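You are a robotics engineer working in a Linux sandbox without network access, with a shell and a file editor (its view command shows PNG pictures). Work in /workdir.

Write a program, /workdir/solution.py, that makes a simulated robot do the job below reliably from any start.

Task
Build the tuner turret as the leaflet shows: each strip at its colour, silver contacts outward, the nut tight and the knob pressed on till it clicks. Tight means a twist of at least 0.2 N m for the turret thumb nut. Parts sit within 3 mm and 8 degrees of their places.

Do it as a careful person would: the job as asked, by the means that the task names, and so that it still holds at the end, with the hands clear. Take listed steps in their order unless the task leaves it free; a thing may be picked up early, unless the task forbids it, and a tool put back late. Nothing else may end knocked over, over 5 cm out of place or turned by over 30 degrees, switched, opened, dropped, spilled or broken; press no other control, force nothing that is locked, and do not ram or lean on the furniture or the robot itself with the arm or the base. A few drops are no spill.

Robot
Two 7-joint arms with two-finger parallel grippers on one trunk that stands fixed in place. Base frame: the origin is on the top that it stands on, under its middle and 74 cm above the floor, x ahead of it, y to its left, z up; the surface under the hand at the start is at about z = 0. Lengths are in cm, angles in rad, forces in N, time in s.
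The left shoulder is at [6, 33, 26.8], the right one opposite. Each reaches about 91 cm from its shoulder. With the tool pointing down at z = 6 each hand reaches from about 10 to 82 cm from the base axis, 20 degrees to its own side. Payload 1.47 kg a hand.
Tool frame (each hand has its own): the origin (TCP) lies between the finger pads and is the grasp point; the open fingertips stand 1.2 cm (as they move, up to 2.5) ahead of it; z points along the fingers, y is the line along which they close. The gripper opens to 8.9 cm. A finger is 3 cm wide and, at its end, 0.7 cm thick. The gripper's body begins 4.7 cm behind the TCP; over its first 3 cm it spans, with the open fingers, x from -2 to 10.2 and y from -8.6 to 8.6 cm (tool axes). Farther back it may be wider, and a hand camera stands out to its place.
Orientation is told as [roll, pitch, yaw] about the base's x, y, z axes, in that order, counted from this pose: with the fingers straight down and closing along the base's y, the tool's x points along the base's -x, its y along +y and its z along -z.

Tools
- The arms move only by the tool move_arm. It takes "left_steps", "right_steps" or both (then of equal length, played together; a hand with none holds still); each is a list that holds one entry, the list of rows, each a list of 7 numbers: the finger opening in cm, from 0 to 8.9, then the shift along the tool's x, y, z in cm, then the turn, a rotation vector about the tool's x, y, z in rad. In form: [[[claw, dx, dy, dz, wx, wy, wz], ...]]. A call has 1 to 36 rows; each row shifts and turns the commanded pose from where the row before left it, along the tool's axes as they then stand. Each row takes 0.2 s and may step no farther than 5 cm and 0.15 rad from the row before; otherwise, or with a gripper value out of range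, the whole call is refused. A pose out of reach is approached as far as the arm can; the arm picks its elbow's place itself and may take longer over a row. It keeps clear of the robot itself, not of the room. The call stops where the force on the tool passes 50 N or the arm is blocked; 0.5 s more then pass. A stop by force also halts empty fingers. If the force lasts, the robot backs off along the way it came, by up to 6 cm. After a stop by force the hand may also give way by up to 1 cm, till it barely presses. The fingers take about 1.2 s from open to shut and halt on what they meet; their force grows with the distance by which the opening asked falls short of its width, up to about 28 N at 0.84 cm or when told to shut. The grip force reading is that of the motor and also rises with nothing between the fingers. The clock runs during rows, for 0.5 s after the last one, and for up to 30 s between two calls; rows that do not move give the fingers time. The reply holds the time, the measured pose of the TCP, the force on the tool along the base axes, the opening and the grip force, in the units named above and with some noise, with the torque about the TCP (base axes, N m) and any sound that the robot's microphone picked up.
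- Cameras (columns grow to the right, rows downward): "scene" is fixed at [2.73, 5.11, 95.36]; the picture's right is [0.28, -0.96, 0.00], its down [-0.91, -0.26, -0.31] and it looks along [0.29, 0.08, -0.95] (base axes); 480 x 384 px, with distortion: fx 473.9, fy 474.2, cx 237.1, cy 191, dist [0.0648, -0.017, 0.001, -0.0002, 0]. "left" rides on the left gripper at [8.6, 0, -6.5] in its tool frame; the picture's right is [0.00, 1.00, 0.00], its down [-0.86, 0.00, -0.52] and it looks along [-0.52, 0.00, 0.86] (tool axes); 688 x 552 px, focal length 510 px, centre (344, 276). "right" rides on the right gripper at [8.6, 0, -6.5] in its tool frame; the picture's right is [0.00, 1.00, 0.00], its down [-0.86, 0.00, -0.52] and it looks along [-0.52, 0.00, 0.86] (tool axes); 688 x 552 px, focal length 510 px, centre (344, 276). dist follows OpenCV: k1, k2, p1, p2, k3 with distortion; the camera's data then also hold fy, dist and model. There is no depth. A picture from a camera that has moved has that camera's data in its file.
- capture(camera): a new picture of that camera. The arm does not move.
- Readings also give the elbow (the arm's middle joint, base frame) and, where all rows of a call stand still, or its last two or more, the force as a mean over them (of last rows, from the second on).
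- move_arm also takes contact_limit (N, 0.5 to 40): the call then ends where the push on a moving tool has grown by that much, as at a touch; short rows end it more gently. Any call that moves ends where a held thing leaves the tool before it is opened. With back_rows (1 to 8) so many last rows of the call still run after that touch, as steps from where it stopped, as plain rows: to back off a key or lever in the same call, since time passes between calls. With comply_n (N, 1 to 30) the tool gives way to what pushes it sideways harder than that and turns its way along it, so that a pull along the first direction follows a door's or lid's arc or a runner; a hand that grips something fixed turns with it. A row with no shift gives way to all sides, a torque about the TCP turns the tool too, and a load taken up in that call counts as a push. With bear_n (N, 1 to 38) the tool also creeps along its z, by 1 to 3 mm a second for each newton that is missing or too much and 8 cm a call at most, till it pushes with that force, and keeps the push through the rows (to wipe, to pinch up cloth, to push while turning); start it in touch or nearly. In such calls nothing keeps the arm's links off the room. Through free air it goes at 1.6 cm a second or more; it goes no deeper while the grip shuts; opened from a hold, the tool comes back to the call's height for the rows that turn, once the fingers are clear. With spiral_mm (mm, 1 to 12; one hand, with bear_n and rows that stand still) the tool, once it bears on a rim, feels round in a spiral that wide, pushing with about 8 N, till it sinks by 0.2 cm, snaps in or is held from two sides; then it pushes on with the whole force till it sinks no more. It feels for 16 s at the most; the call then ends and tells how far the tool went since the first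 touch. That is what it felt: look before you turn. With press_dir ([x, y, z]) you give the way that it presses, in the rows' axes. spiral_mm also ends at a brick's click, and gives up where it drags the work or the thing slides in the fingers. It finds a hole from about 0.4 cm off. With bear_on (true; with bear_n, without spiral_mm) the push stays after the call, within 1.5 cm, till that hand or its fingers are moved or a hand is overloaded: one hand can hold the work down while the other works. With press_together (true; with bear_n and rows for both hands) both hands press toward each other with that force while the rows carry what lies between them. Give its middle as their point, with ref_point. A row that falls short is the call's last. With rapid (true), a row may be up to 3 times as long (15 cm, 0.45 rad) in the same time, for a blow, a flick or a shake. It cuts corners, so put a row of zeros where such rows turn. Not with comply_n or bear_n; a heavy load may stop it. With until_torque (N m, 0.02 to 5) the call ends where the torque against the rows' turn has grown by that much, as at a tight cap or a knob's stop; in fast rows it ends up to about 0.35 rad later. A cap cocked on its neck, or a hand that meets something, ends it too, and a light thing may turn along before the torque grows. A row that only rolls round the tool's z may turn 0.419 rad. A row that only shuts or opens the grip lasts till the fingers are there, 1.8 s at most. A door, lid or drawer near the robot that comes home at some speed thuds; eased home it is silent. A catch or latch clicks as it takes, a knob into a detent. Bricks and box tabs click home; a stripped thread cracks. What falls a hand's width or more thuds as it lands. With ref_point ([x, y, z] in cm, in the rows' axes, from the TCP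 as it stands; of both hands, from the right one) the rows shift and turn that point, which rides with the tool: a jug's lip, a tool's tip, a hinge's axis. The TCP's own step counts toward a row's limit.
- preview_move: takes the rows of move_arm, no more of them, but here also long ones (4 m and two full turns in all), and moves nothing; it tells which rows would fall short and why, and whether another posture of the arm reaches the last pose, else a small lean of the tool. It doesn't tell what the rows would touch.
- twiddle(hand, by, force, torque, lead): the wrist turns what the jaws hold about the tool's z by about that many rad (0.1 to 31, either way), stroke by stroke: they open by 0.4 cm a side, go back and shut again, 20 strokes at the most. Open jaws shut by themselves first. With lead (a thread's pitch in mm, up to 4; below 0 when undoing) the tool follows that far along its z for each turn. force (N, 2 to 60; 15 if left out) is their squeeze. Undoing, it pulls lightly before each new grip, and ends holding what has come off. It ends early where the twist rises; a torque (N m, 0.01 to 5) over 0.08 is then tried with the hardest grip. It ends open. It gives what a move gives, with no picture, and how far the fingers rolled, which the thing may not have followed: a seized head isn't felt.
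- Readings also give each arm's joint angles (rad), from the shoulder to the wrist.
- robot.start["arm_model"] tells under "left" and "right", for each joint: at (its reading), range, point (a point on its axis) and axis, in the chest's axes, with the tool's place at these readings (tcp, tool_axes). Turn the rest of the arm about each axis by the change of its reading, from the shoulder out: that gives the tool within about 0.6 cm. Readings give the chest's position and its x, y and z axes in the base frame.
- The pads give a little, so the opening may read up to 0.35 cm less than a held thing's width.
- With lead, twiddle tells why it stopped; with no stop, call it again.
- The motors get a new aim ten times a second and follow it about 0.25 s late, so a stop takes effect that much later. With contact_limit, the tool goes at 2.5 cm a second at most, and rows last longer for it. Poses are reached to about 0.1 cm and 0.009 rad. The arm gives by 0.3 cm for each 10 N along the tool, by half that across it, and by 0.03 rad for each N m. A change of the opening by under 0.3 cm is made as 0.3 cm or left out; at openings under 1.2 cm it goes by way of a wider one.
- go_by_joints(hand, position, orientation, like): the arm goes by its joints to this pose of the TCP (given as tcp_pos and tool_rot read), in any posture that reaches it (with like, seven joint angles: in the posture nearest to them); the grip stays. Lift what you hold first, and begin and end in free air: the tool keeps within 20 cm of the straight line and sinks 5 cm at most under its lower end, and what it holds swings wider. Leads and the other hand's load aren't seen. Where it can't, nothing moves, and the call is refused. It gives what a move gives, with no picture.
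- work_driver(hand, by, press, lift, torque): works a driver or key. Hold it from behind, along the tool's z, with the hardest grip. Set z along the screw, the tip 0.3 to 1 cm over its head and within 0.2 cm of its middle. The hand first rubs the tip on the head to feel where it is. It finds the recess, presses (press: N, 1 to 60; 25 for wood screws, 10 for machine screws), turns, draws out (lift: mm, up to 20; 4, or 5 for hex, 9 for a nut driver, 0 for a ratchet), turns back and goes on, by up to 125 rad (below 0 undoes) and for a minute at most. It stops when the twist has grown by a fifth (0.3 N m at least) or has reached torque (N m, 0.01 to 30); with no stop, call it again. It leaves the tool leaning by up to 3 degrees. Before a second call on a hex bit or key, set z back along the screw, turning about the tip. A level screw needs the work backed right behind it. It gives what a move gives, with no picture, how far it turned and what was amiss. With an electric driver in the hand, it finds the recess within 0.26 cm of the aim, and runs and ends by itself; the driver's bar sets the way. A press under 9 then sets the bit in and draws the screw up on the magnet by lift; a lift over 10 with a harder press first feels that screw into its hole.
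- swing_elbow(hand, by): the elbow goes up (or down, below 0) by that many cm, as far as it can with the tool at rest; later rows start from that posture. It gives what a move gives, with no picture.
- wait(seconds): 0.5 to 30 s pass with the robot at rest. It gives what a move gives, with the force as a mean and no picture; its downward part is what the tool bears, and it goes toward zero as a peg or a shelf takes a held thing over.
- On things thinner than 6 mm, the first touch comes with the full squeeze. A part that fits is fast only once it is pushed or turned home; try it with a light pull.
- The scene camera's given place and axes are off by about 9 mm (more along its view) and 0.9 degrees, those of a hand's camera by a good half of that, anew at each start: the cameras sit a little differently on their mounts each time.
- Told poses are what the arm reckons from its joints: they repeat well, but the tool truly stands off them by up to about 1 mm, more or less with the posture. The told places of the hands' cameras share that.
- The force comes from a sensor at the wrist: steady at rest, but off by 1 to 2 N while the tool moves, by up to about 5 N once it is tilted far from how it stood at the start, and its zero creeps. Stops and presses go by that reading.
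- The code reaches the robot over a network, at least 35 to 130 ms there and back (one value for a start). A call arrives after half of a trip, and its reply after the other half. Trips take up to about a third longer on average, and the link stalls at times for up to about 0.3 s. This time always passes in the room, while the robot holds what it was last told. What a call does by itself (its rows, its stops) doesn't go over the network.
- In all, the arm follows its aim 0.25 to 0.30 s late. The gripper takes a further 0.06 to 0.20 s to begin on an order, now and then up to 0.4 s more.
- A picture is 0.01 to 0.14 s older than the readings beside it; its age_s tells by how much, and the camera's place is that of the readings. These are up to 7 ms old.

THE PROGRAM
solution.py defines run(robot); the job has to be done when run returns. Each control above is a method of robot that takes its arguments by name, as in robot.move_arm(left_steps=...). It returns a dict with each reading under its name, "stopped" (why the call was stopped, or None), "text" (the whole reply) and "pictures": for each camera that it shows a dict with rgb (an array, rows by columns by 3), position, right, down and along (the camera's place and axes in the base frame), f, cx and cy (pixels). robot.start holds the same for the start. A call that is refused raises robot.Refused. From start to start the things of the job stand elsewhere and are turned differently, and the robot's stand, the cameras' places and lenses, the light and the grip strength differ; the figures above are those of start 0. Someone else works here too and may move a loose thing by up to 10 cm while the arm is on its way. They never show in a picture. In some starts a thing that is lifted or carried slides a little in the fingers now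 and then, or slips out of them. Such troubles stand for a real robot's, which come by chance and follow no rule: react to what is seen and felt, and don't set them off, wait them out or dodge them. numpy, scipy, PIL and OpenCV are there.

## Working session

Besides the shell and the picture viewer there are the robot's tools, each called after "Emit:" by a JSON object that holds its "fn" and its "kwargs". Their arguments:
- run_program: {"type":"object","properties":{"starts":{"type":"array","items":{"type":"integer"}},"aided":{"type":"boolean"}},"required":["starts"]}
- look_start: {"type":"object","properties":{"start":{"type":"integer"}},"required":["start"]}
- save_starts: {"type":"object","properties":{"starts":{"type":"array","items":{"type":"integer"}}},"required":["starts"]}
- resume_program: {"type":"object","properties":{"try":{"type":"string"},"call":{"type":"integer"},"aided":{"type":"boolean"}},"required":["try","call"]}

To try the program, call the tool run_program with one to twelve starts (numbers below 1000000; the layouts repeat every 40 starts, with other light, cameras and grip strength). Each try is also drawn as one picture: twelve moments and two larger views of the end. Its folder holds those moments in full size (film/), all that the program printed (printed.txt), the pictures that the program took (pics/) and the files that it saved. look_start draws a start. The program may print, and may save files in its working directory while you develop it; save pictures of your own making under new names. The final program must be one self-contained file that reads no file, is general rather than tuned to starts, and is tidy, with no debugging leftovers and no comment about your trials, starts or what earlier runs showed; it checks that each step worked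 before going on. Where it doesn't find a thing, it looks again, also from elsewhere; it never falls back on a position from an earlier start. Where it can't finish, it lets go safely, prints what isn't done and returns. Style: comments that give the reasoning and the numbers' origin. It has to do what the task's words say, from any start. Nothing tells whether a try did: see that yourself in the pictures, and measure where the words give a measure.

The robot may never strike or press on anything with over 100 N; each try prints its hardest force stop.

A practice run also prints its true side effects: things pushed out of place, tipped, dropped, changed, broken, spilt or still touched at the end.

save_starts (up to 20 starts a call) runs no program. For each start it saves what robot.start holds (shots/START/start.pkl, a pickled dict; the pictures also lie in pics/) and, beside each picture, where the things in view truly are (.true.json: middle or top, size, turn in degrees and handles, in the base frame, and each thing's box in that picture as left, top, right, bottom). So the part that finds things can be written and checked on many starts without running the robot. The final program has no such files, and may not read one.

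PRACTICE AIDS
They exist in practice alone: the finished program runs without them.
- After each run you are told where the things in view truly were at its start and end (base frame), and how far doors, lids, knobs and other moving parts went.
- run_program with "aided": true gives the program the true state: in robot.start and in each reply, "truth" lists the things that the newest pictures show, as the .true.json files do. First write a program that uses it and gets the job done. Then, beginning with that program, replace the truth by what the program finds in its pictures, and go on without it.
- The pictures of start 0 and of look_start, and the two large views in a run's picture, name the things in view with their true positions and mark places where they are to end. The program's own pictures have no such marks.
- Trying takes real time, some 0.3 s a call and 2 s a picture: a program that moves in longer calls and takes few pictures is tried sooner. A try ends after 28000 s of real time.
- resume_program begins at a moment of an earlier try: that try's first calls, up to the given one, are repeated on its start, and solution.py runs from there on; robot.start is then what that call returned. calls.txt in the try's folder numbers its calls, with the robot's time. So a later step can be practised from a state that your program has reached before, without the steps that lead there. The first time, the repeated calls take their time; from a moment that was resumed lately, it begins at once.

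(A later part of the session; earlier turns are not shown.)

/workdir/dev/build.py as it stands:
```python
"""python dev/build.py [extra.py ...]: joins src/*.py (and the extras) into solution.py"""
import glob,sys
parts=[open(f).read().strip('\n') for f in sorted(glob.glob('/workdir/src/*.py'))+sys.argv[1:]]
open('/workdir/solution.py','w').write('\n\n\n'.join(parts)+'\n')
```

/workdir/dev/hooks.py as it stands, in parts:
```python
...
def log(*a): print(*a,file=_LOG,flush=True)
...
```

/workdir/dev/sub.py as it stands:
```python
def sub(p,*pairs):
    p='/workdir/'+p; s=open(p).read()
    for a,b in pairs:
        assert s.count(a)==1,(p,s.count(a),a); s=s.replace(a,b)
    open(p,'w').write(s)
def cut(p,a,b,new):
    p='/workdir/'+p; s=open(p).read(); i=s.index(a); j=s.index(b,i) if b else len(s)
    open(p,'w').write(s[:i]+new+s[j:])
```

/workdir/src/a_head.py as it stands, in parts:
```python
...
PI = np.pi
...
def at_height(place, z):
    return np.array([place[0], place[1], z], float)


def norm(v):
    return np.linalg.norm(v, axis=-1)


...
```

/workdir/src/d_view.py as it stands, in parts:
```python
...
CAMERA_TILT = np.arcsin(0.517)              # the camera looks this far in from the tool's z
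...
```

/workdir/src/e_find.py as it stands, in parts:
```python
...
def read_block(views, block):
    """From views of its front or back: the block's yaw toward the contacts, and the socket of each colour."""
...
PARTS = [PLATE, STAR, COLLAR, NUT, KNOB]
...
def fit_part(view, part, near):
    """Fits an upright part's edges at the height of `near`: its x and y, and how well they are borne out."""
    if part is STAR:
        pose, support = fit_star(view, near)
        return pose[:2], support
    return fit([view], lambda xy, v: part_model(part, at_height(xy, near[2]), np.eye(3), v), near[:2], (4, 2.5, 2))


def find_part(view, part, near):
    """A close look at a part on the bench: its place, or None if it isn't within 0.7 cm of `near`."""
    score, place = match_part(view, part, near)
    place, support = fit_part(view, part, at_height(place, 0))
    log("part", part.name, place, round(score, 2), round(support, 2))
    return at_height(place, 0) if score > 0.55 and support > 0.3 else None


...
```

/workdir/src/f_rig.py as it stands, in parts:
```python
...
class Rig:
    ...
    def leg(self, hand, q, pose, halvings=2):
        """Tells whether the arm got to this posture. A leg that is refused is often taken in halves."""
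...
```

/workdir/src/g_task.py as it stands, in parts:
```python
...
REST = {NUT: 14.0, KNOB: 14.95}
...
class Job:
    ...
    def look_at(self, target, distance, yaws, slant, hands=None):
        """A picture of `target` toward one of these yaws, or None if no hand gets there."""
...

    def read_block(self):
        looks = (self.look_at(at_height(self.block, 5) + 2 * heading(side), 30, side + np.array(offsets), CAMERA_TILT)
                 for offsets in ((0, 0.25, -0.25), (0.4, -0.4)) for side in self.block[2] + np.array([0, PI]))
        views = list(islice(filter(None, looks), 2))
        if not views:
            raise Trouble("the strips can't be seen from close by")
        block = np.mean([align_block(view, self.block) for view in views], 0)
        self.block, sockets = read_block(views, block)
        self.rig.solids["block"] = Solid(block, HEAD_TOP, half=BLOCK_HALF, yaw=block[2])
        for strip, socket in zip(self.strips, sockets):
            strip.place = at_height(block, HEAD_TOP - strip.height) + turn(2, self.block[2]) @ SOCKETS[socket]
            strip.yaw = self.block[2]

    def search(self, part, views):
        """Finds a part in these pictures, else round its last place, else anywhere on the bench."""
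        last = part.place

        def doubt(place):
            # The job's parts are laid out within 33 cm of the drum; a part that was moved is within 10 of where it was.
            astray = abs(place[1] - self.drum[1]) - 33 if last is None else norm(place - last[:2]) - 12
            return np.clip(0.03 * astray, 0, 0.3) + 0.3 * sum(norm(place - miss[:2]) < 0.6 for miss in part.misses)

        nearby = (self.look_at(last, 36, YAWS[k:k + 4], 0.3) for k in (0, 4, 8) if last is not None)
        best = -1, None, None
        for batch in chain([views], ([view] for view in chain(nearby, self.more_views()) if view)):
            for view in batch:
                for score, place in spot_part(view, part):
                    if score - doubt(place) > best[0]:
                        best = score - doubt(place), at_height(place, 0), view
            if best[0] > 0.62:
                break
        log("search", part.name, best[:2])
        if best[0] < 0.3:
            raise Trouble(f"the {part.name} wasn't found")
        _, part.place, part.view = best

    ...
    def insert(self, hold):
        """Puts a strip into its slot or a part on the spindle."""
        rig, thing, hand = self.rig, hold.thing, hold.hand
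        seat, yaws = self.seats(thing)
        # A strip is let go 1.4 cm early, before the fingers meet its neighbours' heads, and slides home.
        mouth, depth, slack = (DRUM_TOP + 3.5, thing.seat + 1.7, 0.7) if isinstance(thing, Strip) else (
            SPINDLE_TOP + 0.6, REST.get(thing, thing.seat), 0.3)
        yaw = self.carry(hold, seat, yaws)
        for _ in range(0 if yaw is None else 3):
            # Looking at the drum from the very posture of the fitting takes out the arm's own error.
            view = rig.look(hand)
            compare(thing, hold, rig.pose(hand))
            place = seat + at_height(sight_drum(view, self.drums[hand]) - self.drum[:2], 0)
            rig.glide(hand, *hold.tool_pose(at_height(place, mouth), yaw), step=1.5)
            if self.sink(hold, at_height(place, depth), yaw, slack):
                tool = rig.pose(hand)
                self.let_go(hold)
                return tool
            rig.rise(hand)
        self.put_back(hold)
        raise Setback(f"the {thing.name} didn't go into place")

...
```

```bash
cd /workdir && cat > /tmp/e4.py <<'EOF'
exec(open('dev/sub.py').read())
cut('src/g_task.py','    def read_block(self):','        if not views:','''    def read_block(self):
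        """Looks at the strips twice, from their front or back, so that no glare falsifies a colour."""
        sides = self.block[2] + np.array([0, PI])
        looks = (self.look_at(at_height(self.block, 5), 30, sides + offset, CAMERA_TILT) for offset in (0.25, -0.25, 0.0, 0.4, -0.4))
        views = list(islice(filter(None, looks), 2))
''')
sub('src/g_task.py',
("sum(norm(place - miss[:2]) < 0.6 for miss in part.misses)","sum(norm(place - spot[:2]) < 1.5 for spot in part.misses + gone)"),
('''        last = part.place

''','''        last = part.place
        gone = [place for other in PARTS[:PARTS.index(part)] for place in other.misses + [other.place]]    # old pictures show them

'''),
('''SPINDLE_TOP + 0.6, REST.get(thing, thing.seat), 0.3)''','''SPINDLE_TOP + 0.6, REST.get(thing, thing.seat), 0.7)'''),
)
sub('src/e_find.py',
('''    place, support = fit_part(view, part, at_height(place, 0))
''','''    exact, support = fit_part(view, part, at_height(place, 0))
'''),
('''    log("part", part.name, place, round(score, 2), round(support, 2))
    return at_height(place, 0) if score > 0.55 and support > 0.3 else None''','''    log("part", part.name, exact, round(score, 2), round(support, 2))
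    return at_height(exact if support > 0.3 else place, 0) if score > 0.55 else None'''))
EOF
python /tmp/e4.py; python dev/build.py dev/hooks.py; python - <<'EOF'
s=open('/workdir/dev/rep.sh').read().replace('SETBACK\\|SLID\\|LOST\\|^refused\\|no route\\|^star \\|go_by_joints\\|^search','SETBACK\\|SLID\\|LOST\\|^refused\\|no route\\|stopped.*blocked\\|^search\\|^leg.*off \\(0\\.[3-9]\\|[1-9]\\)\\|^lift \\(0\\.[3-9]\\|[1-9]\\)')
open('/workdir/dev/rep.sh','w').write(s); print(s)
EOF
```

```text
#!/bin/bash
# short report of runs
for d in "$@"; do echo "## $d $(cat $d/printed.txt | cut -c1-300 | tail -4)"; 
grep -h "SETBACK\|SLID\|LOST\|^refused\|no route\|stopped.*blocked\|^search\|^leg.*off \(0\.[3-9]\|[1-9]\)\|^lift \(0\.[3-9]\|[1-9]\)" $d/log.txt | grep -v "^search.*\(1\.0\|0\.[89]\)[0-9]*), arr" | cut -c1-200 | head -${N:-14}
echo "spirals $(grep -c spiral_mm $d/log.txt) legs $(grep -c '^leg' $d/log.txt) twiddles $(grep -c twiddle $d/log.txt) firm $(grep until_torque $d/log.txt | grep -c stopped)/$(grep -c until_torque $d/log.txt) snap $(grep -c snap $d/log.txt) thud $(grep -c thud $d/log.txt)"; done
```

Emit:
{"fn": "run_program", "kwargs": {"starts": [46,48,49,50,51,52,53,54,55,57,58,61], "aided": true}}

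```text
start 46: the program ran to its end; ended at 922 s after 559 calls; force stops 0; side effects: none; picture: runs/026_start46/film.png
truly, at the start (base frame, cm): red channel strip middle [18.3, 43.1, 3.9], turned -123.0 degrees; orange channel strip middle [20.7, 55.9, 3.9], turned -123.0 degrees; yellow channel strip middle [22.7, 49.8, 3.9], turned -123.0 degrees; green channel strip middle [24.6, 43.7, 3.9], turned -123.0 degrees; blue channel strip middle [14.1, 45.8, 3.9], turned -123.0 degrees; purple channel strip middle [29.0, 50.3, 3.9], turned -123.0 degrees; grey channel strip middle [18.5, 52.5, 3.9], turned -123.0 degrees; white channel strip middle [20.5, 46.4, 3.9], turned -123.0 degrees; brown channel strip middle [22.4, 40.3, 3.9], turned -123.0 degrees; black channel strip middle [24.9, 53.1, 3.9], turned -123.0 degrees; pink channel strip middle [26.8, 47.0, 3.9], turned -123.0 degrees; teal channel strip middle [16.3, 49.2, 3.9], turned -123.0 degrees; retaining plate middle [38.0, 2.3, 0.7], turned 75.0 degrees; detent star middle [41.3, 29.2, 0.6], turned 63.0 degrees; nylon collar middle [29.8, 14.1, 0.5], turned -54.0 degrees; turret thumb nut middle [23.3, 9.1, 0.7], turned 52.0 degrees
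truly, at the end (base frame, cm): orange channel strip middle [24.1, 29.6, 6.2], turned -120.0 degrees; yellow channel strip middle [25.4, 30.9, 6.2], turned -150.0 degrees; green channel strip middle [27.0, 31.3, 6.2], turned -180.0 degrees; blue channel strip middle [28.7, 30.8, 6.2], turned 150.0 degrees; purple channel strip middle [29.9, 29.6, 6.2], turned 120.0 degrees; grey channel strip middle [30.3, 28.0, 6.2], turned 90.0 degrees; white channel strip middle [29.8, 26.4, 6.2], turned 57.0 degrees; brown channel strip middle [28.7, 25.2, 6.2], turned 30.0 degrees; black channel strip middle [27.0, 24.7, 6.2], turned 0.0 degrees; retaining plate middle [27.0, 28.0, 10.4], turned 134.0 degrees; detent star middle [27.0, 28.0, 11.6], turned 62.0 degrees; nylon collar middle [27.0, 28.0, 12.7], turned -26.0 degrees; turret thumb nut middle [27.0, 28.0, 13.9], turned 69.0 degrees; channel knob middle [27.0, 28.0, 15.8], turned 129.0 degrees

start 48: the program ran to its end; ended at 1028 s after 610 calls; force stops 0; side effects: none; picture: runs/026_start48/film.png
truly, at the start (base frame, cm): red channel strip middle [24.9, 21.4, 3.9], turned -86.0 degrees; orange channel strip middle [19.0, 33.0, 3.9], turned -86.0 degrees; yellow channel strip middle [24.3, 29.4, 3.9], turned -86.0 degrees; green channel strip middle [29.5, 25.8, 3.9], turned -86.0 degrees; blue channel strip middle [19.9, 21.0, 3.9], turned -86.0 degrees; purple channel strip middle [28.9, 33.8, 3.9], turned -86.0 degrees; grey channel strip middle [19.3, 29.0, 3.9], turned -86.0 degrees; white channel strip middle [24.6, 25.4, 3.9], turned -86.0 degrees; brown channel strip middle [29.9, 21.8, 3.9], turned -86.0 degrees; black channel strip middle [23.9, 33.4, 3.9], turned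 -86.0 degrees; pink channel strip middle [29.2, 29.8, 3.9], turned -86.0 degrees; teal channel strip middle [19.6, 25.0, 3.9], turned -86.0 degrees; retaining plate middle [37.6, -14.3, 0.7], turned 162.0 degrees; detent star middle [40.2, -1.8, 0.6], turned 168.0 degrees; nylon collar middle [33.0, -2.5, 0.5], turned -20.0 degrees; turret thumb nut middle [26.9, -11.0, 0.7], turned -27.0 degrees
truly, at the end (base frame, cm): red channel strip middle [23.7, 8.0, 6.2], turned -90.0 degrees; orange channel strip middle [24.1, 9.6, 6.2], turned -121.0 degrees; yellow channel strip middle [25.4, 10.9, 6.2], turned -151.0 degrees; green channel strip middle [27.0, 11.3, 6.2], turned 180.0 degrees; blue channel strip middle [28.7, 10.8, 6.2], turned 149.0 degrees; purple channel strip middle [29.8, 9.6, 6.2], turned 120.0 degrees; grey channel strip middle [30.3, 8.0, 6.2], turned 90.0 degrees; white channel strip middle [29.9, 6.4, 6.2], turned 62.0 degrees; brown channel strip middle [28.6, 5.1, 6.2], turned 33.0 degrees; black channel strip middle [27.0, 4.7, 6.2], turned 0.0 degrees; pink channel strip middle [25.4, 5.1, 6.2], turned -30.0 degrees; teal channel strip middle [24.2, 6.3, 6.2], turned -60.0 degrees; retaining plate middle [27.0, 8.0, 10.4], turned -159.0 degrees; detent star middle [27.0, 8.0, 11.6], turned -152.0 degrees; nylon collar middle [27.0, 8.0, 12.7], turned 18.0 degrees; turret thumb nut middle [27.0, 8.0, 13.9], turned -15.0 degrees

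start 49: the program ran to its end; ended at 991 s after 611 calls; force stops 0; side effects: none; picture: runs/026_start49/film.png
truly, at the start (base frame, cm): red channel strip middle [30.6, 32.3, 3.9], turned -115.0 degrees; orange channel strip middle [31.2, 45.3, 3.9], turned -115.0 degrees; yellow channel strip middle [34.0, 39.5, 3.9], turned -115.0 degrees; green channel strip middle [36.8, 33.7, 3.9], turned -115.0 degrees; blue channel strip middle [26.1, 34.4, 3.9], turned -115.0 degrees; purple channel strip middle [40.3, 41.0, 3.9], turned -115.0 degrees; grey channel strip middle [29.5, 41.6, 3.9], turned -115.0 degrees; white channel strip middle [32.3, 35.9, 3.9], turned -115.0 degrees; brown channel strip middle [35.1, 30.1, 3.9], turned -115.0 degrees; black channel strip middle [35.7, 43.1, 3.9], turned -115.0 degrees; pink channel strip middle [38.5, 37.4, 3.9], turned -115.0 degrees; teal channel strip middle [27.8, 38.0, 3.9], turned -115.0 degrees; retaining plate middle [25.0, 0.2, 0.7], turned -79.0 degrees; detent star middle [40.5, -9.0, 0.6], turned 177.0 degrees; nylon collar middle [34.8, -5.2, 0.5], turned 102.0 degrees; turret thumb nut middle [16.0, 18.7, 0.7], turned 127.0 degrees
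truly, at the end (base frame, cm): red channel strip middle [23.7, 18.0, 6.2], turned -90.0 degrees; orange channel strip middle [24.1, 19.6, 6.2], turned -121.0 degrees; yellow channel strip middle [25.4, 20.9, 6.2], turned -148.0 degrees; green channel strip middle [27.0, 21.3, 6.2], turned -179.0 degrees; blue channel strip middle [28.7, 20.8, 6.2], turned 150.0 degrees; grey channel strip middle [30.3, 18.0, 6.2], turned 91.0 degrees; white channel strip middle [29.8, 16.3, 6.2], turned 60.0 degrees; brown channel strip middle [28.7, 15.2, 6.2], turned 30.0 degrees; black channel strip middle [27.0, 14.7, 6.2], turned 0.0 degrees; pink channel strip middle [25.4, 15.1, 6.2], turned -27.0 degrees; teal channel strip middle [24.1, 16.4, 6.2], turned -62.0 degrees; retaining plate middle [27.0, 18.0, 10.4], turned -51.0 degrees; detent star middle [27.0, 18.0, 11.6], turned -119.0 degrees; nylon collar middle [27.1, 18.0, 12.7], turned 131.0 degrees; turret thumb nut middle [27.0, 18.0, 13.9], turned 113.0 degrees; channel knob middle [27.0, 18.0, 15.8], turned -13.0 degrees

start 50: the program ran to its end; ended at 1096 s after 706 calls; force stops 0; side effects: none; picture: runs/026_start50/film.png
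truly, at the start (base frame, cm): red channel strip middle [23.3, 16.8, 3.9], turned -113.0 degrees; orange channel strip middle [23.3, 29.8, 3.9], turned -113.0 degrees; yellow channel strip middle [26.4, 24.2, 3.9], turned -113.0 degrees; green channel strip middle [29.4, 18.5, 3.9], turned -113.0 degrees; blue channel strip middle [18.7, 18.7, 3.9], turned -113.0 degrees; purple channel strip middle [32.5, 25.9, 3.9], turned -113.0 degrees; grey channel strip middle [21.8, 26.1, 3.9], turned -113.0 degrees; white channel strip middle [24.8, 20.5, 3.9], turned -113.0 degrees; brown channel strip middle [27.9, 14.8, 3.9], turned -113.0 degrees; black channel strip middle [27.9, 27.8, 3.9], turned -113.0 degrees; pink channel strip middle [31.0, 22.2, 3.9], turned -113.0 degrees; teal channel strip middle [20.2, 22.4, 3.9], turned -113.0 degrees; retaining plate middle [23.9, -20.2, 0.7], turned 86.0 degrees; detent star middle [24.6, -9.7, 0.6], turned -29.0 degrees; nylon collar middle [28.4, -26.8, 0.5], turned 90.0 degrees; turret thumb nut middle [9.3, -5.2, 0.7], turned 2.0 degrees
truly, at the end (base frame, cm): red channel strip middle [18.7, 3.0, 6.2], turned -90.0 degrees; orange channel strip middle [19.1, 4.6, 6.2], turned -121.0 degrees; yellow channel strip middle [20.3, 5.8, 6.2], turned -150.0 degrees; green channel strip middle [22.0, 6.3, 6.2], turned 180.0 degrees; blue channel strip middle [23.7, 5.8, 6.2], turned 151.0 degrees; purple channel strip middle [24.9, 4.6, 6.2], turned 121.0 degrees; grey channel strip middle [25.3, 3.0, 6.2], turned 90.0 degrees; white channel strip middle [24.8, 1.4, 6.2], turned 60.0 degrees; brown channel strip middle [23.6, 0.1, 6.2], turned 30.0 degrees; black channel strip middle [22.0, -0.3, 6.2], turned 2.0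 degrees; pink channel strip middle [20.4, 0.2, 6.2], turned -30.0 degrees; teal channel strip middle [19.1, 1.4, 6.2], turned -59.0 degrees; retaining plate middle [21.9, 3.0, 10.4], turned 115.0 degrees; detent star middle [22.0, 2.9, 11.6], turned 0.0 degrees; nylon collar middle [22.0, 3.0, 12.7], turned 120.0 degrees; turret thumb nut middle [22.0, 3.0, 13.9], turned -14.0 degrees
Stopped: no arm reaches the knob. Not done: knob

start 51: the program ran to its end; ended at 1039 s after 590 calls; force stops 0; side effects: none; picture: runs/026_start51/film.png
truly, at the start (base frame, cm): red channel strip middle [28.9, 23.9, 3.9], turned -89.0 degrees; orange channel strip middle [23.7, 35.8, 3.9], turned -89.0 degrees; yellow channel strip middle [28.8, 31.9, 3.9], turned -89.0 degrees; green channel strip middle [33.9, 28.0, 3.9], turned -89.0 degrees; blue channel strip middle [23.9, 23.8, 3.9], turned -89.0 degrees; purple channel strip middle [33.7, 36.0, 3.9], turned -89.0 degrees; grey channel strip middle [23.8, 31.8, 3.9], turned -89.0 degrees; white channel strip middle [28.9, 27.9, 3.9], turned -89.0 degrees; brown channel strip middle [33.9, 24.0, 3.9], turned -89.0 degrees; black channel strip middle [28.7, 35.9, 3.9], turned -89.0 degrees; pink channel strip middle [33.8, 32.0, 3.9], turned -89.0 degrees; teal channel strip middle [23.9, 27.8, 3.9], turned -89.0 degrees; retaining plate middle [32.8, -12.6, 0.7], turned -147.0 degrees; detent star middle [39.4, 8.1, 0.6], turned -41.0 degrees; nylon collar middle [39.9, 19.6, 0.5], turned -130.0 degrees; turret thumb nut middle [12.9, 8.1, 0.7], turned 158.0 degrees
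truly, at the end (base frame, cm): red channel strip middle [23.7, 8.0, 6.2], turned -90.0 degrees; orange channel strip middle [24.1, 9.6, 6.2], turned -120.0 degrees; yellow channel strip middle [25.3, 10.9, 6.2], turned -151.0 degrees; green channel strip middle [27.0, 11.3, 6.2], turned 177.0 degrees; blue channel strip middle [28.6, 10.9, 6.2], turned 148.0 degrees; purple channel strip middle [29.9, 9.7, 6.2], turned 120.0 degrees; grey channel strip middle [30.3, 8.0, 6.2], turned 87.0 degrees; white channel strip middle [29.8, 6.3, 6.2], turned 59.0 degrees; brown channel strip middle [28.7, 5.1, 6.2], turned 30.0 degrees; black channel strip middle [27.0, 4.7, 6.2], turned 2.0 degrees; pink channel strip middle [25.4, 5.2, 6.2], turned -30.0 degrees; teal channel strip middle [24.2, 6.3, 6.2], turned -61.0 degrees; retaining plate middle [27.0, 7.9, 10.4], turned -118.0 degrees; detent star middle [27.0, 7.9, 11.6], turned -31.0 degrees; turret thumb nut middle [27.0, 8.0, 13.9], turned 87.0 degrees; channel knob middle [27.0, 8.0, 15.8], turned 124.0 degrees

start 52: the program ran to its end; ended at 1039 s after 614 calls; force stops 0; side effects: none; picture: runs/026_start52/film.png
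truly, at the start (base frame, cm): red channel strip middle [29.0, 25.1, 3.9], turned -75.0 degrees; orange channel strip middle [21.1, 35.4, 3.9], turned -75.0 degrees; yellow channel strip middle [27.0, 32.8, 3.9], turned -75.0 degrees; green channel strip middle [32.8, 30.2, 3.9], turned -75.0 degrees; blue channel strip middle [24.2, 23.8, 3.9], turned -75.0 degrees; purple channel strip middle [30.8, 38.0, 3.9], turned -75.0 degrees; grey channel strip middle [22.1, 31.5, 3.9], turned -75.0 degrees; white channel strip middle [28.0, 29.0, 3.9], turned -75.0 degrees; brown channel strip middle [33.9, 26.4, 3.9], turned -75.0 degrees; black channel strip middle [25.9, 36.7, 3.9], turned -75.0 degrees; pink channel strip middle [31.8, 34.1, 3.9], turned -75.0 degrees; teal channel strip middle [23.2, 27.7, 3.9], turned -75.0 degrees; retaining plate middle [31.7, -6.2, 0.7], turned -47.0 degrees; detent star middle [40.7, 9.9, 0.6], turned 31.0 degrees; nylon collar middle [8.5, 20.4, 0.5], turned -94.0 degrees; turret thumb nut middle [22.0, -10.7, 0.7], turned -155.0 degrees
truly, at the end (base frame, cm): red channel strip middle [23.7, 8.0, 6.2], turned -93.0 degrees; orange channel strip middle [24.2, 9.7, 6.2], turned -116.0 degrees; yellow channel strip middle [25.4, 10.8, 6.2], turned -148.0 degrees; green channel strip middle [27.0, 11.3, 6.2], turned -178.0 degrees; blue channel strip middle [28.7, 10.9, 6.2], turned 151.0 degrees; purple channel strip middle [29.9, 9.6, 6.2], turned 120.0 degrees; grey channel strip middle [30.3, 8.0, 6.2], turned 91.0 degrees; white channel strip middle [29.9, 6.4, 6.2], turned 57.0 degrees; brown channel strip middle [28.6, 5.2, 6.2], turned 30.0 degrees; black channel strip middle [27.0, 4.7, 6.2], turned 0.0 degrees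; pink channel strip middle [25.4, 5.1, 6.2], turned -30.0 degrees; teal channel strip middle [24.1, 6.4, 6.2], turned -60.0 degrees; retaining plate middle [27.1, 8.0, 10.4], turned -23.0 degrees; detent star middle [27.0, 8.0, 11.6], turned 29.0 degrees; nylon collar middle [27.0, 8.0, 12.7], turned 143.0 degrees; turret thumb nut middle [27.0, 8.0, 13.9], turned -141.0 degrees

start 53: the program ran to its end; ended at 1019 s after 591 calls; force stops 0; side effects: none; picture: runs/026_start53/film.png
truly, at the start (base frame, cm): red channel strip middle [23.5, 38.9, 3.9], turned -85.0 degrees; orange channel strip middle [17.4, 50.4, 3.9], turned -85.0 degrees; yellow channel strip middle [22.7, 46.9, 3.9], turned -85.0 degrees; green channel strip middle [28.1, 43.4, 3.9], turned -85.0 degrees; blue channel strip middle [18.5, 38.4, 3.9], turned -85.0 degrees; purple channel strip middle [27.3, 51.3, 3.9], turned -85.0 degrees; grey channel strip middle [17.7, 46.4, 3.9], turned -85.0 degrees; white channel strip middle [23.1, 42.9, 3.9], turned -85.0 degrees; brown channel strip middle [28.4, 39.4, 3.9], turned -85.0 degrees; black channel strip middle [22.3, 50.9, 3.9], turned -85.0 degrees; pink channel strip middle [27.7, 47.4, 3.9], turned -85.0 degrees; teal channel strip middle [18.1, 42.4, 3.9], turned -85.0 degrees; retaining plate middle [42.0, 33.9, 0.7], turned -154.0 degrees; detent star middle [35.0, 14.9, 0.6], turned 142.0 degrees; channel knob middle [42.5, 19.9, 1.0], turned 52.0 degrees; ion trap middle [30.7, -6.5, 0.5], turned 0.0 degrees
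truly, at the end (base frame, cm): red channel strip middle [23.7, 28.0, 6.2], turned -93.0 degrees; orange channel strip middle [24.1, 29.7, 6.2], turned -120.0 degrees; yellow channel strip middle [25.4, 30.9, 6.2], turned -149.0 degrees; green channel strip middle [27.0, 31.3, 6.2], turned 178.0 degrees; blue channel strip middle [28.6, 30.8, 6.2], turned 150.0 degrees; purple channel strip middle [29.8, 29.6, 6.2], turned 121.0 degrees; grey channel strip middle [30.3, 28.0, 6.2], turned 90.0 degrees; white channel strip middle [29.9, 26.3, 6.2], turned 60.0 degrees; brown channel strip middle [28.7, 25.2, 6.2], turned 30.0 degrees; retaining plate middle [27.0, 28.0, 10.4], turned -158.0 degrees; detent star middle [27.0, 28.0, 11.6], turned 179.0 degrees; nylon collar middle [27.0, 28.0, 12.7], turned 69.0 degrees; channel knob middle [27.0, 28.0, 15.8], turned 23.0 degrees

start 54: the program ran to its end; ended at 1088 s after 688 calls; force stops 0; side effects: none; picture: runs/026_start54/film.png
truly, at the start (base frame, cm): red channel strip middle [23.5, 21.1, 3.9], turned -97.0 degrees; orange channel strip middle [20.1, 33.7, 3.9], turned -97.0 degrees; yellow channel strip middle [24.6, 29.1, 3.9], turned -97.0 degrees; green channel strip middle [29.0, 24.5, 3.9], turned -97.0 degrees; blue channel strip middle [18.6, 21.8, 3.9], turned -97.0 degrees; purple channel strip middle [30.0, 32.4, 3.9], turned -97.0 degrees; grey channel strip middle [19.6, 29.7, 3.9], turned -97.0 degrees; white channel strip middle [24.1, 25.1, 3.9], turned -97.0 degrees; brown channel strip middle [28.5, 20.5, 3.9], turned -97.0 degrees; black channel strip middle [25.1, 33.0, 3.9], turned -97.0 degrees; pink channel strip middle [29.5, 28.4, 3.9], turned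 -97.0 degrees; teal channel strip middle [19.1, 25.7, 3.9], turned -97.0 degrees; retaining plate middle [21.8, -5.2, 0.7], turned -159.0 degrees; detent star middle [35.5, -7.7, 0.6], turned -94.0 degrees; nylon collar middle [42.7, -9.6, 0.5], turned 148.0 degrees; turret thumb nut middle [10.6, 4.5, 0.7], turned -26.0 degrees
truly, at the end (base frame, cm): red channel strip middle [23.7, 8.0, 6.2], turned -91.0 degrees; orange channel strip middle [24.1, 9.7, 6.2], turned -121.0 degrees; yellow channel strip middle [25.4, 10.9, 6.2], turned -150.0 degrees; green channel strip middle [27.0, 11.3, 6.2], turned -180.0 degrees; blue channel strip middle [28.6, 10.8, 6.2], turned 147.0 degrees; purple channel strip middle [29.8, 9.6, 6.2], turned 122.0 degrees; grey channel strip middle [30.3, 8.0, 6.2], turned 90.0 degrees; white channel strip middle [29.9, 6.3, 6.2], turned 58.0 degrees; brown channel strip middle [28.7, 5.1, 6.2], turned 29.0 degrees; black channel strip middle [27.0, 4.7, 6.2], turned 2.0 degrees; pink channel strip middle [25.3, 5.2, 6.2], turned -30.0 degrees; teal channel strip middle [24.2, 6.4, 6.2], turned -59.0 degrees; retaining plate middle [27.0, 8.0, 10.4], turned -128.0 degrees; detent star middle [27.0, 7.9, 11.6], turned -61.0 degrees; channel knob middle [27.0, 8.0, 15.8], turned -118.0 degrees

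start 55: the program ran to its end; ended at 789 s after 533 calls; force stops 0; side effects: none; picture: runs/026_start55/film.png
truly, at the start (base frame, cm): red channel strip middle [27.4, 22.4, 3.9], turned -83.0 degrees; orange channel strip middle [21.0, 33.7, 3.9], turned -83.0 degrees; yellow channel strip middle [26.5, 30.3, 3.9], turned -83.0 degrees; green channel strip middle [31.9, 26.9, 3.9], turned -83.0 degrees; blue channel strip middle [22.4, 21.8, 3.9], turned -83.0 degrees; purple channel strip middle [31.0, 34.9, 3.9], turned -83.0 degrees; grey channel strip middle [21.5, 29.7, 3.9], turned -83.0 degrees; white channel strip middle [26.9, 26.3, 3.9], turned -83.0 degrees; brown channel strip middle [32.3, 22.9, 3.9], turned -83.0 degrees; black channel strip middle [26.0, 34.3, 3.9], turned -83.0 degrees; pink channel strip middle [31.4, 30.9, 3.9], turned -83.0 degrees; teal channel strip middle [21.9, 25.8, 3.9], turned -83.0 degrees; retaining plate middle [36.4, -6.7, 0.7], turned -3.0 degrees; detent star middle [29.2, -17.1, 0.6], turned -154.0 degrees; nylon collar middle [12.8, 19.9, 0.5], turned 59.0 degrees; turret thumb nut middle [24.7, -2.6, 0.7], turned -166.0 degrees
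truly, at the end (base frame, cm): red channel strip middle [23.7, 8.0, 6.2], turned -90.0 degrees; orange channel strip middle [24.2, 9.7, 6.2], turned -121.0 degrees; yellow channel strip middle [25.3, 10.8, 6.2], turned -153.0 degrees; green channel strip middle [27.0, 11.3, 6.2], turned 179.0 degrees; blue channel strip middle [28.6, 10.8, 6.2], turned 152.0 degrees; purple channel strip middle [29.9, 9.7, 6.2], turned 120.0 degrees; grey channel strip middle [30.3, 8.0, 6.2], turned 90.0 degrees; white channel strip middle [29.8, 6.3, 6.2], turned 62.0 degrees; brown channel strip middle [28.6, 5.1, 6.2], turned 30.0 degrees; black channel strip middle [27.0, 4.7, 6.2], turned 1.0 degrees; pink channel strip middle [25.4, 5.1, 6.2], turned -28.0 degrees; teal channel strip middle [24.1, 6.4, 6.2], turned -57.0 degrees; retaining plate middle [27.0, 8.0, 10.4], turned 22.0 degrees; detent star middle [27.0, 8.0, 11.7], turned -119.0 degrees; nylon collar middle [11.2, 28.0, 0.5], turned 61.0 degrees; turret thumb nut middle [24.7, -2.6, 0.7], turned -166.0 degrees
Stopped: no arm reaches the nylon collar. Not done: nylon collar, thumb nut, knob

start 57: the program ran to its end; ended at 786 s after 643 calls; force stops 0; side effects: none; picture: runs/026_start57/film.png
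truly, at the start (base frame, cm): red channel strip middle [23.2, 16.1, 3.9], turned -106.0 degrees; orange channel strip middle [21.6, 29.1, 3.9], turned -106.0 degrees; yellow channel strip middle [25.4, 23.8, 3.9], turned -106.0 degrees; green channel strip middle [29.1, 18.6, 3.9], turned -106.0 degrees; blue channel strip middle [18.4, 17.5, 3.9], turned -106.0 degrees; purple channel strip middle [31.3, 26.3, 3.9], turned -106.0 degrees; grey channel strip middle [20.6, 25.2, 3.9], turned -106.0 degrees; white channel strip middle [24.3, 20.0, 3.9], turned -106.0 degrees; brown channel strip middle [28.0, 14.8, 3.9], turned -106.0 degrees; black channel strip middle [26.4, 27.7, 3.9], turned -106.0 degrees; pink channel strip middle [30.2, 22.5, 3.9], turned -106.0 degrees; teal channel strip middle [19.5, 21.4, 3.9], turned -106.0 degrees; retaining plate middle [36.1, -16.8, 0.7], turned 155.0 degrees; detent star middle [36.8, 0.0, 0.6], turned -126.0 degrees; nylon collar middle [5.9, 12.1, 0.5], turned 4.0 degrees; turret thumb nut middle [8.2, -14.5, 0.7], turned -51.0 degrees
truly, at the end (base frame, cm): red channel strip middle [18.7, 3.0, 6.2], turned -90.0 degrees; orange channel strip middle [19.1, 4.6, 6.2], turned -121.0 degrees; yellow channel strip middle [20.4, 5.9, 6.2], turned -148.0 degrees; green channel strip middle [22.0, 6.3, 6.2], turned -179.0 degrees; blue channel strip middle [23.7, 5.9, 6.2], turned 150.0 degrees; purple channel strip middle [24.9, 4.6, 6.2], turned 120.0 degrees; grey channel strip middle [25.3, 3.0, 6.2], turned 90.0 degrees; white channel strip middle [24.8, 1.3, 6.2], turned 60.0 degrees; brown channel strip middle [23.7, 0.1, 6.2], turned 30.0 degrees; black channel strip middle [22.0, -0.3, 6.2], turned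 1.0 degrees; pink channel strip middle [20.4, 0.1, 6.2], turned -27.0 degrees; teal channel strip middle [19.1, 1.3, 6.2], turned -60.0 degrees; retaining plate middle [22.0, 3.0, 10.4], turned -172.0 degrees; detent star middle [22.0, 3.0, 11.7], turned -120.0 degrees; nylon collar middle [22.0, 2.9, 12.8], turned -35.0 degrees; turret thumb nut middle [8.2, -14.5, 0.7], turned -51.0 degrees
Stopped: no arm reaches the thumb nut. Not done: thumb nut, knob

start 58: the program ran to its end; ended at 1030 s after 594 calls; force stops 0; side effects: none; picture: runs/026_start58/film.png
truly, at the start (base frame, cm): red channel strip middle [31.9, 21.9, 3.9], turned -76.0 degrees; orange channel strip middle [24.2, 32.3, 3.9], turned -76.0 degrees; yellow channel strip middle [30.0, 29.6, 3.9], turned -76.0 degrees; green channel strip middle [35.8, 26.9, 3.9], turned -76.0 degrees; blue channel strip middle [27.0, 20.7, 3.9], turned -76.0 degrees; purple channel strip middle [33.9, 34.7, 3.9], turned -76.0 degrees; grey channel strip middle [25.1, 28.4, 3.9], turned -76.0 degrees; white channel strip middle [30.9, 25.7, 3.9], turned -76.0 degrees; brown channel strip middle [36.7, 23.0, 3.9], turned -76.0 degrees; black channel strip middle [29.0, 33.5, 3.9], turned -76.0 degrees; pink channel strip middle [34.8, 30.8, 3.9], turned -76.0 degrees; teal channel strip middle [26.1, 24.6, 3.9], turned -76.0 degrees; retaining plate middle [32.2, -18.2, 0.7], turned 69.0 degrees; detent star middle [38.3, 2.8, 0.6], turned -98.0 degrees; turret thumb nut middle [20.8, -9.0, 0.7], turned -158.0 degrees; channel knob middle [11.1, -7.8, 1.0], turned 38.0 degrees
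truly, at the end (base frame, cm): red channel strip middle [23.7, 8.0, 6.2], turned -89.0 degrees; orange channel strip middle [24.2, 9.7, 6.2], turned -118.0 degrees; yellow channel strip middle [25.4, 10.8, 6.2], turned -150.0 degrees; green channel strip middle [27.0, 11.3, 6.2], turned -180.0 degrees; blue channel strip middle [28.6, 10.8, 6.2], turned 150.0 degrees; purple channel strip middle [29.9, 9.6, 6.2], turned 121.0 degrees; grey channel strip middle [30.3, 8.0, 6.2], turned 90.0 degrees; white channel strip middle [29.8, 6.3, 6.2], turned 60.0 degrees; brown channel strip middle [28.7, 5.1, 6.2], turned 30.0 degrees; black channel strip middle [27.0, 4.7, 6.2], turned 1.0 degrees; pink channel strip middle [25.4, 5.1, 6.2], turned -32.0 degrees; teal channel strip middle [24.2, 6.4, 6.2], turned -60.0 degrees; retaining plate middle [27.0, 8.0, 10.4], turned 142.0 degrees; detent star middle [27.0, 8.0, 11.6], turned -61.0 degrees; nylon collar middle [27.0, 8.0, 12.7], turned -100.0 degrees; turret thumb nut middle [27.0, 8.0, 13.9], turned -174.0 degrees

start 61: the program ran to its end; ended at 1121 s after 642 calls; force stops 0; side effects: none; picture: runs/026_start61/film.png
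truly, at the start (base frame, cm): red channel strip middle [23.9, 14.3, 3.9], turned -96.0 degrees; orange channel strip middle [20.3, 26.8, 3.9], turned -96.0 degrees; yellow channel strip middle [24.8, 22.2, 3.9], turned -96.0 degrees; green channel strip middle [29.3, 17.7, 3.9], turned -96.0 degrees; blue channel strip middle [18.9, 14.8, 3.9], turned -96.0 degrees; purple channel strip middle [30.2, 25.6, 3.9], turned -96.0 degrees; grey channel strip middle [19.8, 22.8, 3.9], turned -96.0 degrees; white channel strip middle [24.3, 18.2, 3.9], turned -96.0 degrees; brown channel strip middle [28.9, 13.7, 3.9], turned -96.0 degrees; black channel strip middle [25.2, 26.2, 3.9], turned -96.0 degrees; pink channel strip middle [29.8, 21.7, 3.9], turned -96.0 degrees; teal channel strip middle [19.4, 18.8, 3.9], turned -96.0 degrees; retaining plate middle [37.4, -11.2, 0.7], turned 21.0 degrees; detent star middle [32.9, -18.8, 0.6], turned 175.0 degrees; nylon collar middle [17.7, -7.5, 0.5], turned 144.0 degrees; turret thumb nut middle [9.7, -7.6, 0.7], turned 137.0 degrees
truly, at the end (base frame, cm): red channel strip middle [18.7, 3.0, 6.2], turned -90.0 degrees; orange channel strip middle [19.1, 4.6, 6.2], turned -122.0 degrees; yellow channel strip middle [20.4, 5.8, 6.2], turned -150.0 degrees; green channel strip middle [22.0, 6.3, 6.2], turned 179.0 degrees; blue channel strip middle [23.6, 5.9, 6.2], turned 150.0 degrees; purple channel strip middle [24.8, 4.6, 6.2], turned 120.0 degrees; grey channel strip middle [25.3, 3.0, 6.2], turned 89.0 degrees; white channel strip middle [24.9, 1.4, 6.2], turned 60.0 degrees; brown channel strip middle [23.7, 0.2, 6.2], turned 30.0 degrees; black channel strip middle [22.0, -0.3, 6.2], turned -1.0 degrees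; pink channel strip middle [20.4, 0.1, 6.2], turned -30.0 degrees; teal channel strip middle [19.2, 1.3, 6.2], turned -60.0 degrees; retaining plate middle [22.0, 2.9, 10.4], turned 22.0 degrees; detent star middle [22.1, 3.0, 11.6], turned -151.0 degrees; nylon collar middle [22.0, 3.0, 12.7], turned 142.0 degrees; channel knob middle [22.0, 3.0, 15.8], turned -98.0 degrees
```

```bash
cd /workdir && N=9 dev/rep.sh runs/026* | cut -c1-170
```

```text
## runs/026_start46 
leg left off 0.41 [54.19 41.81 80.05] 2.3
search detent star (np.float64(0.6549472808837891), array([41.38, 29.2 ,  0.  ]))
spirals 3 legs 149 twiddles 16 firm 3/3 snap 1 thud 0
## runs/026_start48 
leg left off 0.41 [54.16 30.05 78.39] 2.6
leg left off 0.36 [54.47  3.85 57.75] 1.6
refused right [-0.07  0.46  1.82  2.19  2.17 -0.93  0.69] [-0.27  0.78  2.19  2.45  2.5  -1.28  0.73] it found no way there; nothing moved
refused right [-0.18  0.62  2.01  2.33  2.33 -1.1   0.7 ] [-0.27  0.78  2.19  2.45  2.5  -1.28  0.73] it found no way there; nothing moved
refused right [-0.24  0.69  2.11  2.39  2.42 -1.18  0.71] [-0.27  0.78  2.19  2.45  2.5  -1.28  0.73] it found no way there; nothing moved
refused right [-0.24  0.69  2.11  2.39  2.42 -1.18  0.71] [-0.27  0.78  2.19  2.45  2.5  -1.28  0.73] it found no way there; nothing moved
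refused right [-0.24  0.69  2.11  2.39  2.42 -1.18  0.71] [-0.26  0.74  2.15  2.42  2.46 -1.23  0.72] it found no way there; nothing moved
refused right [-0.25  0.71  2.13  2.4   2.45 -1.2   0.7 ] [-0.26  0.74  2.15  2.42  2.46 -1.23  0.72] it found no way there; nothing moved
refused right [-0.25  0.71  2.13  2.4   2.45 -1.2   0.7 ] [-0.26  0.79  2.19  2.45  2.49 -1.29  0.21] it found no way there; nothing moved
spirals 2 legs 166 twiddles 16 firm 3/4 snap 1 thud 0
## runs/026_start49 
leg left off 0.36 [55.22 25.58 81.26] 1.5
spirals 3 legs 181 twiddles 16 firm 3/3 snap 1 thud 0
## runs/026_start50 Stopped: no arm reaches the knob. Not done: knob
leg left off 0.51 [44.7  24.45 78.87] 3.2
leg left off 0.41 [49.57 21.19 76.34] 4.8
search detent star (np.float64(0.6577599048614502), array([24.55, -9.67,  0.  ]))
refused right [-0.33  0.78  2.3   2.5   2.39 -1.07 -1.47] [-0.36  0.86  2.51  2.65  2.65 -1.28 -1.7 ] it found no way there; nothing moved
refused right [-0.29  0.86  2.4   2.58  2.49 -1.2  -1.53] [-0.36  0.86  2.51  2.65  2.65 -1.28 -1.7 ] it found no way there; nothing moved
refused right [-0.27  0.9   2.44  2.63  2.54 -1.27 -1.55] [-0.36  0.86  2.51  2.65  2.65 -1.28 -1.7 ] it found no way there; nothing moved
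refused right [-0.27  0.9   2.44  2.63  2.54 -1.27 -1.55] [-0.32  0.89  2.5   2.65  2.64 -1.3  -1.66] it found no way there; nothing moved
refused right [-0.27  0.9   2.44  2.63  2.54 -1.27 -1.55] [-0.3   0.9   2.47  2.64  2.59 -1.28 -1.61] it found no way there; nothing moved
refused right [-0.27  0.9   2.44  2.63  2.54 -1.27 -1.55] [-0.28  0.9   2.46  2.64  2.56 -1.28 -1.58] it found no way there; nothing moved
spirals 1 legs 198 twiddles 16 firm 3/3 snap 0 thud 0
## runs/026_start51 
leg left off 0.43 [56.43 18.68 80.71] 0.3
leg left off 0.4 [53.92  4.2  56.98] 2.0
search knob (np.float64(0.7811625599861145), array([10.43,  1.47,  0.  ]))
spirals 0 legs 162 twiddles 17 firm 3/3 snap 1 thud 0
## runs/026_start52 
leg left off 0.34 [51.92  3.26 51.78] 3.5
leg left off 0.34 [55.4   8.08 61.87] 0.7
SLID teal strip 518.3 move_arm [-0.67  0.08 -0.04] dtilt 1 [23.0, 27.7, 5.9] open 1.21
spirals 4 legs 179 twiddles 16 firm 3/3 snap 1 thud 0
## runs/026_start53 
SETBACK the detent star isn't where it was 
search detent star (np.float64(0.6722362160682678), array([34.8 , 14.87,  0.  ]))
search knob (np.float64(0.7899504899978638), array([42.73, 19.27,  0.  ]))
spirals 4 legs 157 twiddles 16 firm 3/3 snap 1 thud 0
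## runs/026_start54 
leg left off 0.39 [55.56 26.49 75.65] 0.9
leg left off 0.41 [56.21 24.1  76.39] 0.0
leg left off 0.36 [51.68  0.93 51.41] 4.0
leg left off 1.13 [57.4   6.82 76.19] 0.6
refused left [-1.14  0.29  0.44  0.84  1.15  1.32 -2.09] [-1.38  0.3   0.72  1.08  1.56  0.88 -2.14] it found no way there; nothing moved
refused right [-0.3  -0.73  0.77  2.48 -2.1  -0.92  0.48] [-0.49 -0.89  0.83  2.56 -2.51 -1.33  0.46] it found no way there; nothing moved
refused right [-0.37 -0.79  0.79  2.52 -2.32 -1.11  0.48] [-0.49 -0.89  0.83  2.56 -2.51 -1.33  0.46] it found no way there; nothing moved
refused right [-0.41 -0.82  0.8   2.54 -2.43 -1.2   0.49] [-0.49 -0.89  0.83  2.56 -2.51 -1.33  0.46] it found no way there; nothing moved
refused right [-0.41 -0.82  0.8   2.54 -2.43 -1.2   0.49] [-0.46 -0.86  0.82  2.55 -2.53 -1.31  0.5 ] it found no way there; nothing moved
spirals 1 legs 181 twiddles 16 firm 3/3 snap 1 thud 0
## runs/026_start55 Stopped: no arm reaches the nylon collar. Not done: nylon collar, thumb nut, knob
leg left off 0.4 [48.42 19.11 57.2 ] 3.2
leg left off 0.35 [52.52  3.13 56.6 ] 3.3
leg left off 0.31 [53.68  4.33 60.13] 2.3
SETBACK the fingers missed the nylon collar 
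search nylon collar (np.float64(0.7747732996940613), array([11.22, 27.98,  0.  ]))
spirals 1 legs 189 twiddles 0 firm 0/0 snap 0 thud 0
## runs/026_start57 Stopped: no arm reaches the thumb nut. Not done: thumb nut, knob
leg left off 0.36 [37.96 -6.34 73.78] 3.6
leg left off 0.34 [46.03 -1.64 73.2 ] 2.3
leg left off 0.32 [52.73  2.56 58.17] 3.6
leg left off 0.31 [50.74  2.51 53.46] 4.1
refused right [-0.59  0.59  2.29  2.49  2.19 -1.03  2.41] [-0.56  0.8   2.47  2.54  2.59 -1.29  2.4 ] it found no way there; nothing moved
refused right [-0.57  0.69  2.38  2.52  2.39 -1.16  2.4 ] [-0.56  0.8   2.47  2.54  2.59 -1.29  2.4 ] it found no way there; nothing moved
refused right [-0.57  0.75  2.43  2.53  2.48 -1.22  2.4 ] [-0.56  0.8   2.47  2.54  2.59 -1.29  2.4 ] it found no way there; nothing moved
refused right [-0.57  0.75  2.43  2.53  2.48 -1.22  2.4 ] [-0.44  0.76  2.4   2.57  2.63 -1.23  2.3 ] it found no way there; nothing moved
refused right [-0.57  0.75  2.43  2.53  2.48 -1.22  2.4 ] [-0.51  0.75  2.42  2.55  2.56 -1.23  2.35] it found no way there; nothing moved
spirals 1 legs 203 twiddles 0 firm 0/0 snap 0 thud 0
## runs/026_start58 
leg left off 0.33 [54.03  4.13 56.22] 1.8
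leg left off 0.36 [52.95 -1.78 26.98] 4.5
lift 0.3499999999999999
SLID retaining plate 601.3 move_arm [-0.01  0.02 -0.06] dtilt 4 [27.1, 8.0, 14.6] open 2.15
SLID retaining plate 612.1 move_arm [ 0.03  0.03 -0.12] dtilt 1 [27.0, 8.0, 10.4] open 2.03
search thumb nut (np.float64(0.7495471239089966), array([20.9 , -9.08,  0.  ]))
search knob (np.float64(0.7929499745368958), array([11.07, -7.87,  0.  ]))
spirals 4 legs 163 twiddles 16 firm 3/3 snap 1 thud 0
## runs/026_start61 
leg left off 0.38 [52.12 26.46 62.22] 3.4
leg left off 0.34 [54.52 27.72 64.02] 1.6
leg left off 0.3 [53.53 20.37 62.87] 1.8
leg left off 0.38 [53.69  5.11 61.33] 2.3
leg left off 0.36 [ 36.98 -18.27  77.74] 5.0
SLID orange strip 195.7 move_arm [-0.32  0.08 -0.04] dtilt 0 [20.2, 26.7, 6.0] open 1.2
leg left off 0.37 [49.63  1.1  48.57] 4.3
SLID pink strip 560.8 move_arm [-0.27  0.08 -0.01] dtilt 1 [29.8, 21.6, 5.9] open 1.2
SLID pink strip 567.8 wait [-0.08 -0.13 -0.05] dtilt 1 [20.5, 0.1, 21.4] open 1.2
spirals 4 legs 192 twiddles 16 firm 3/3 snap 1 thud 0
```

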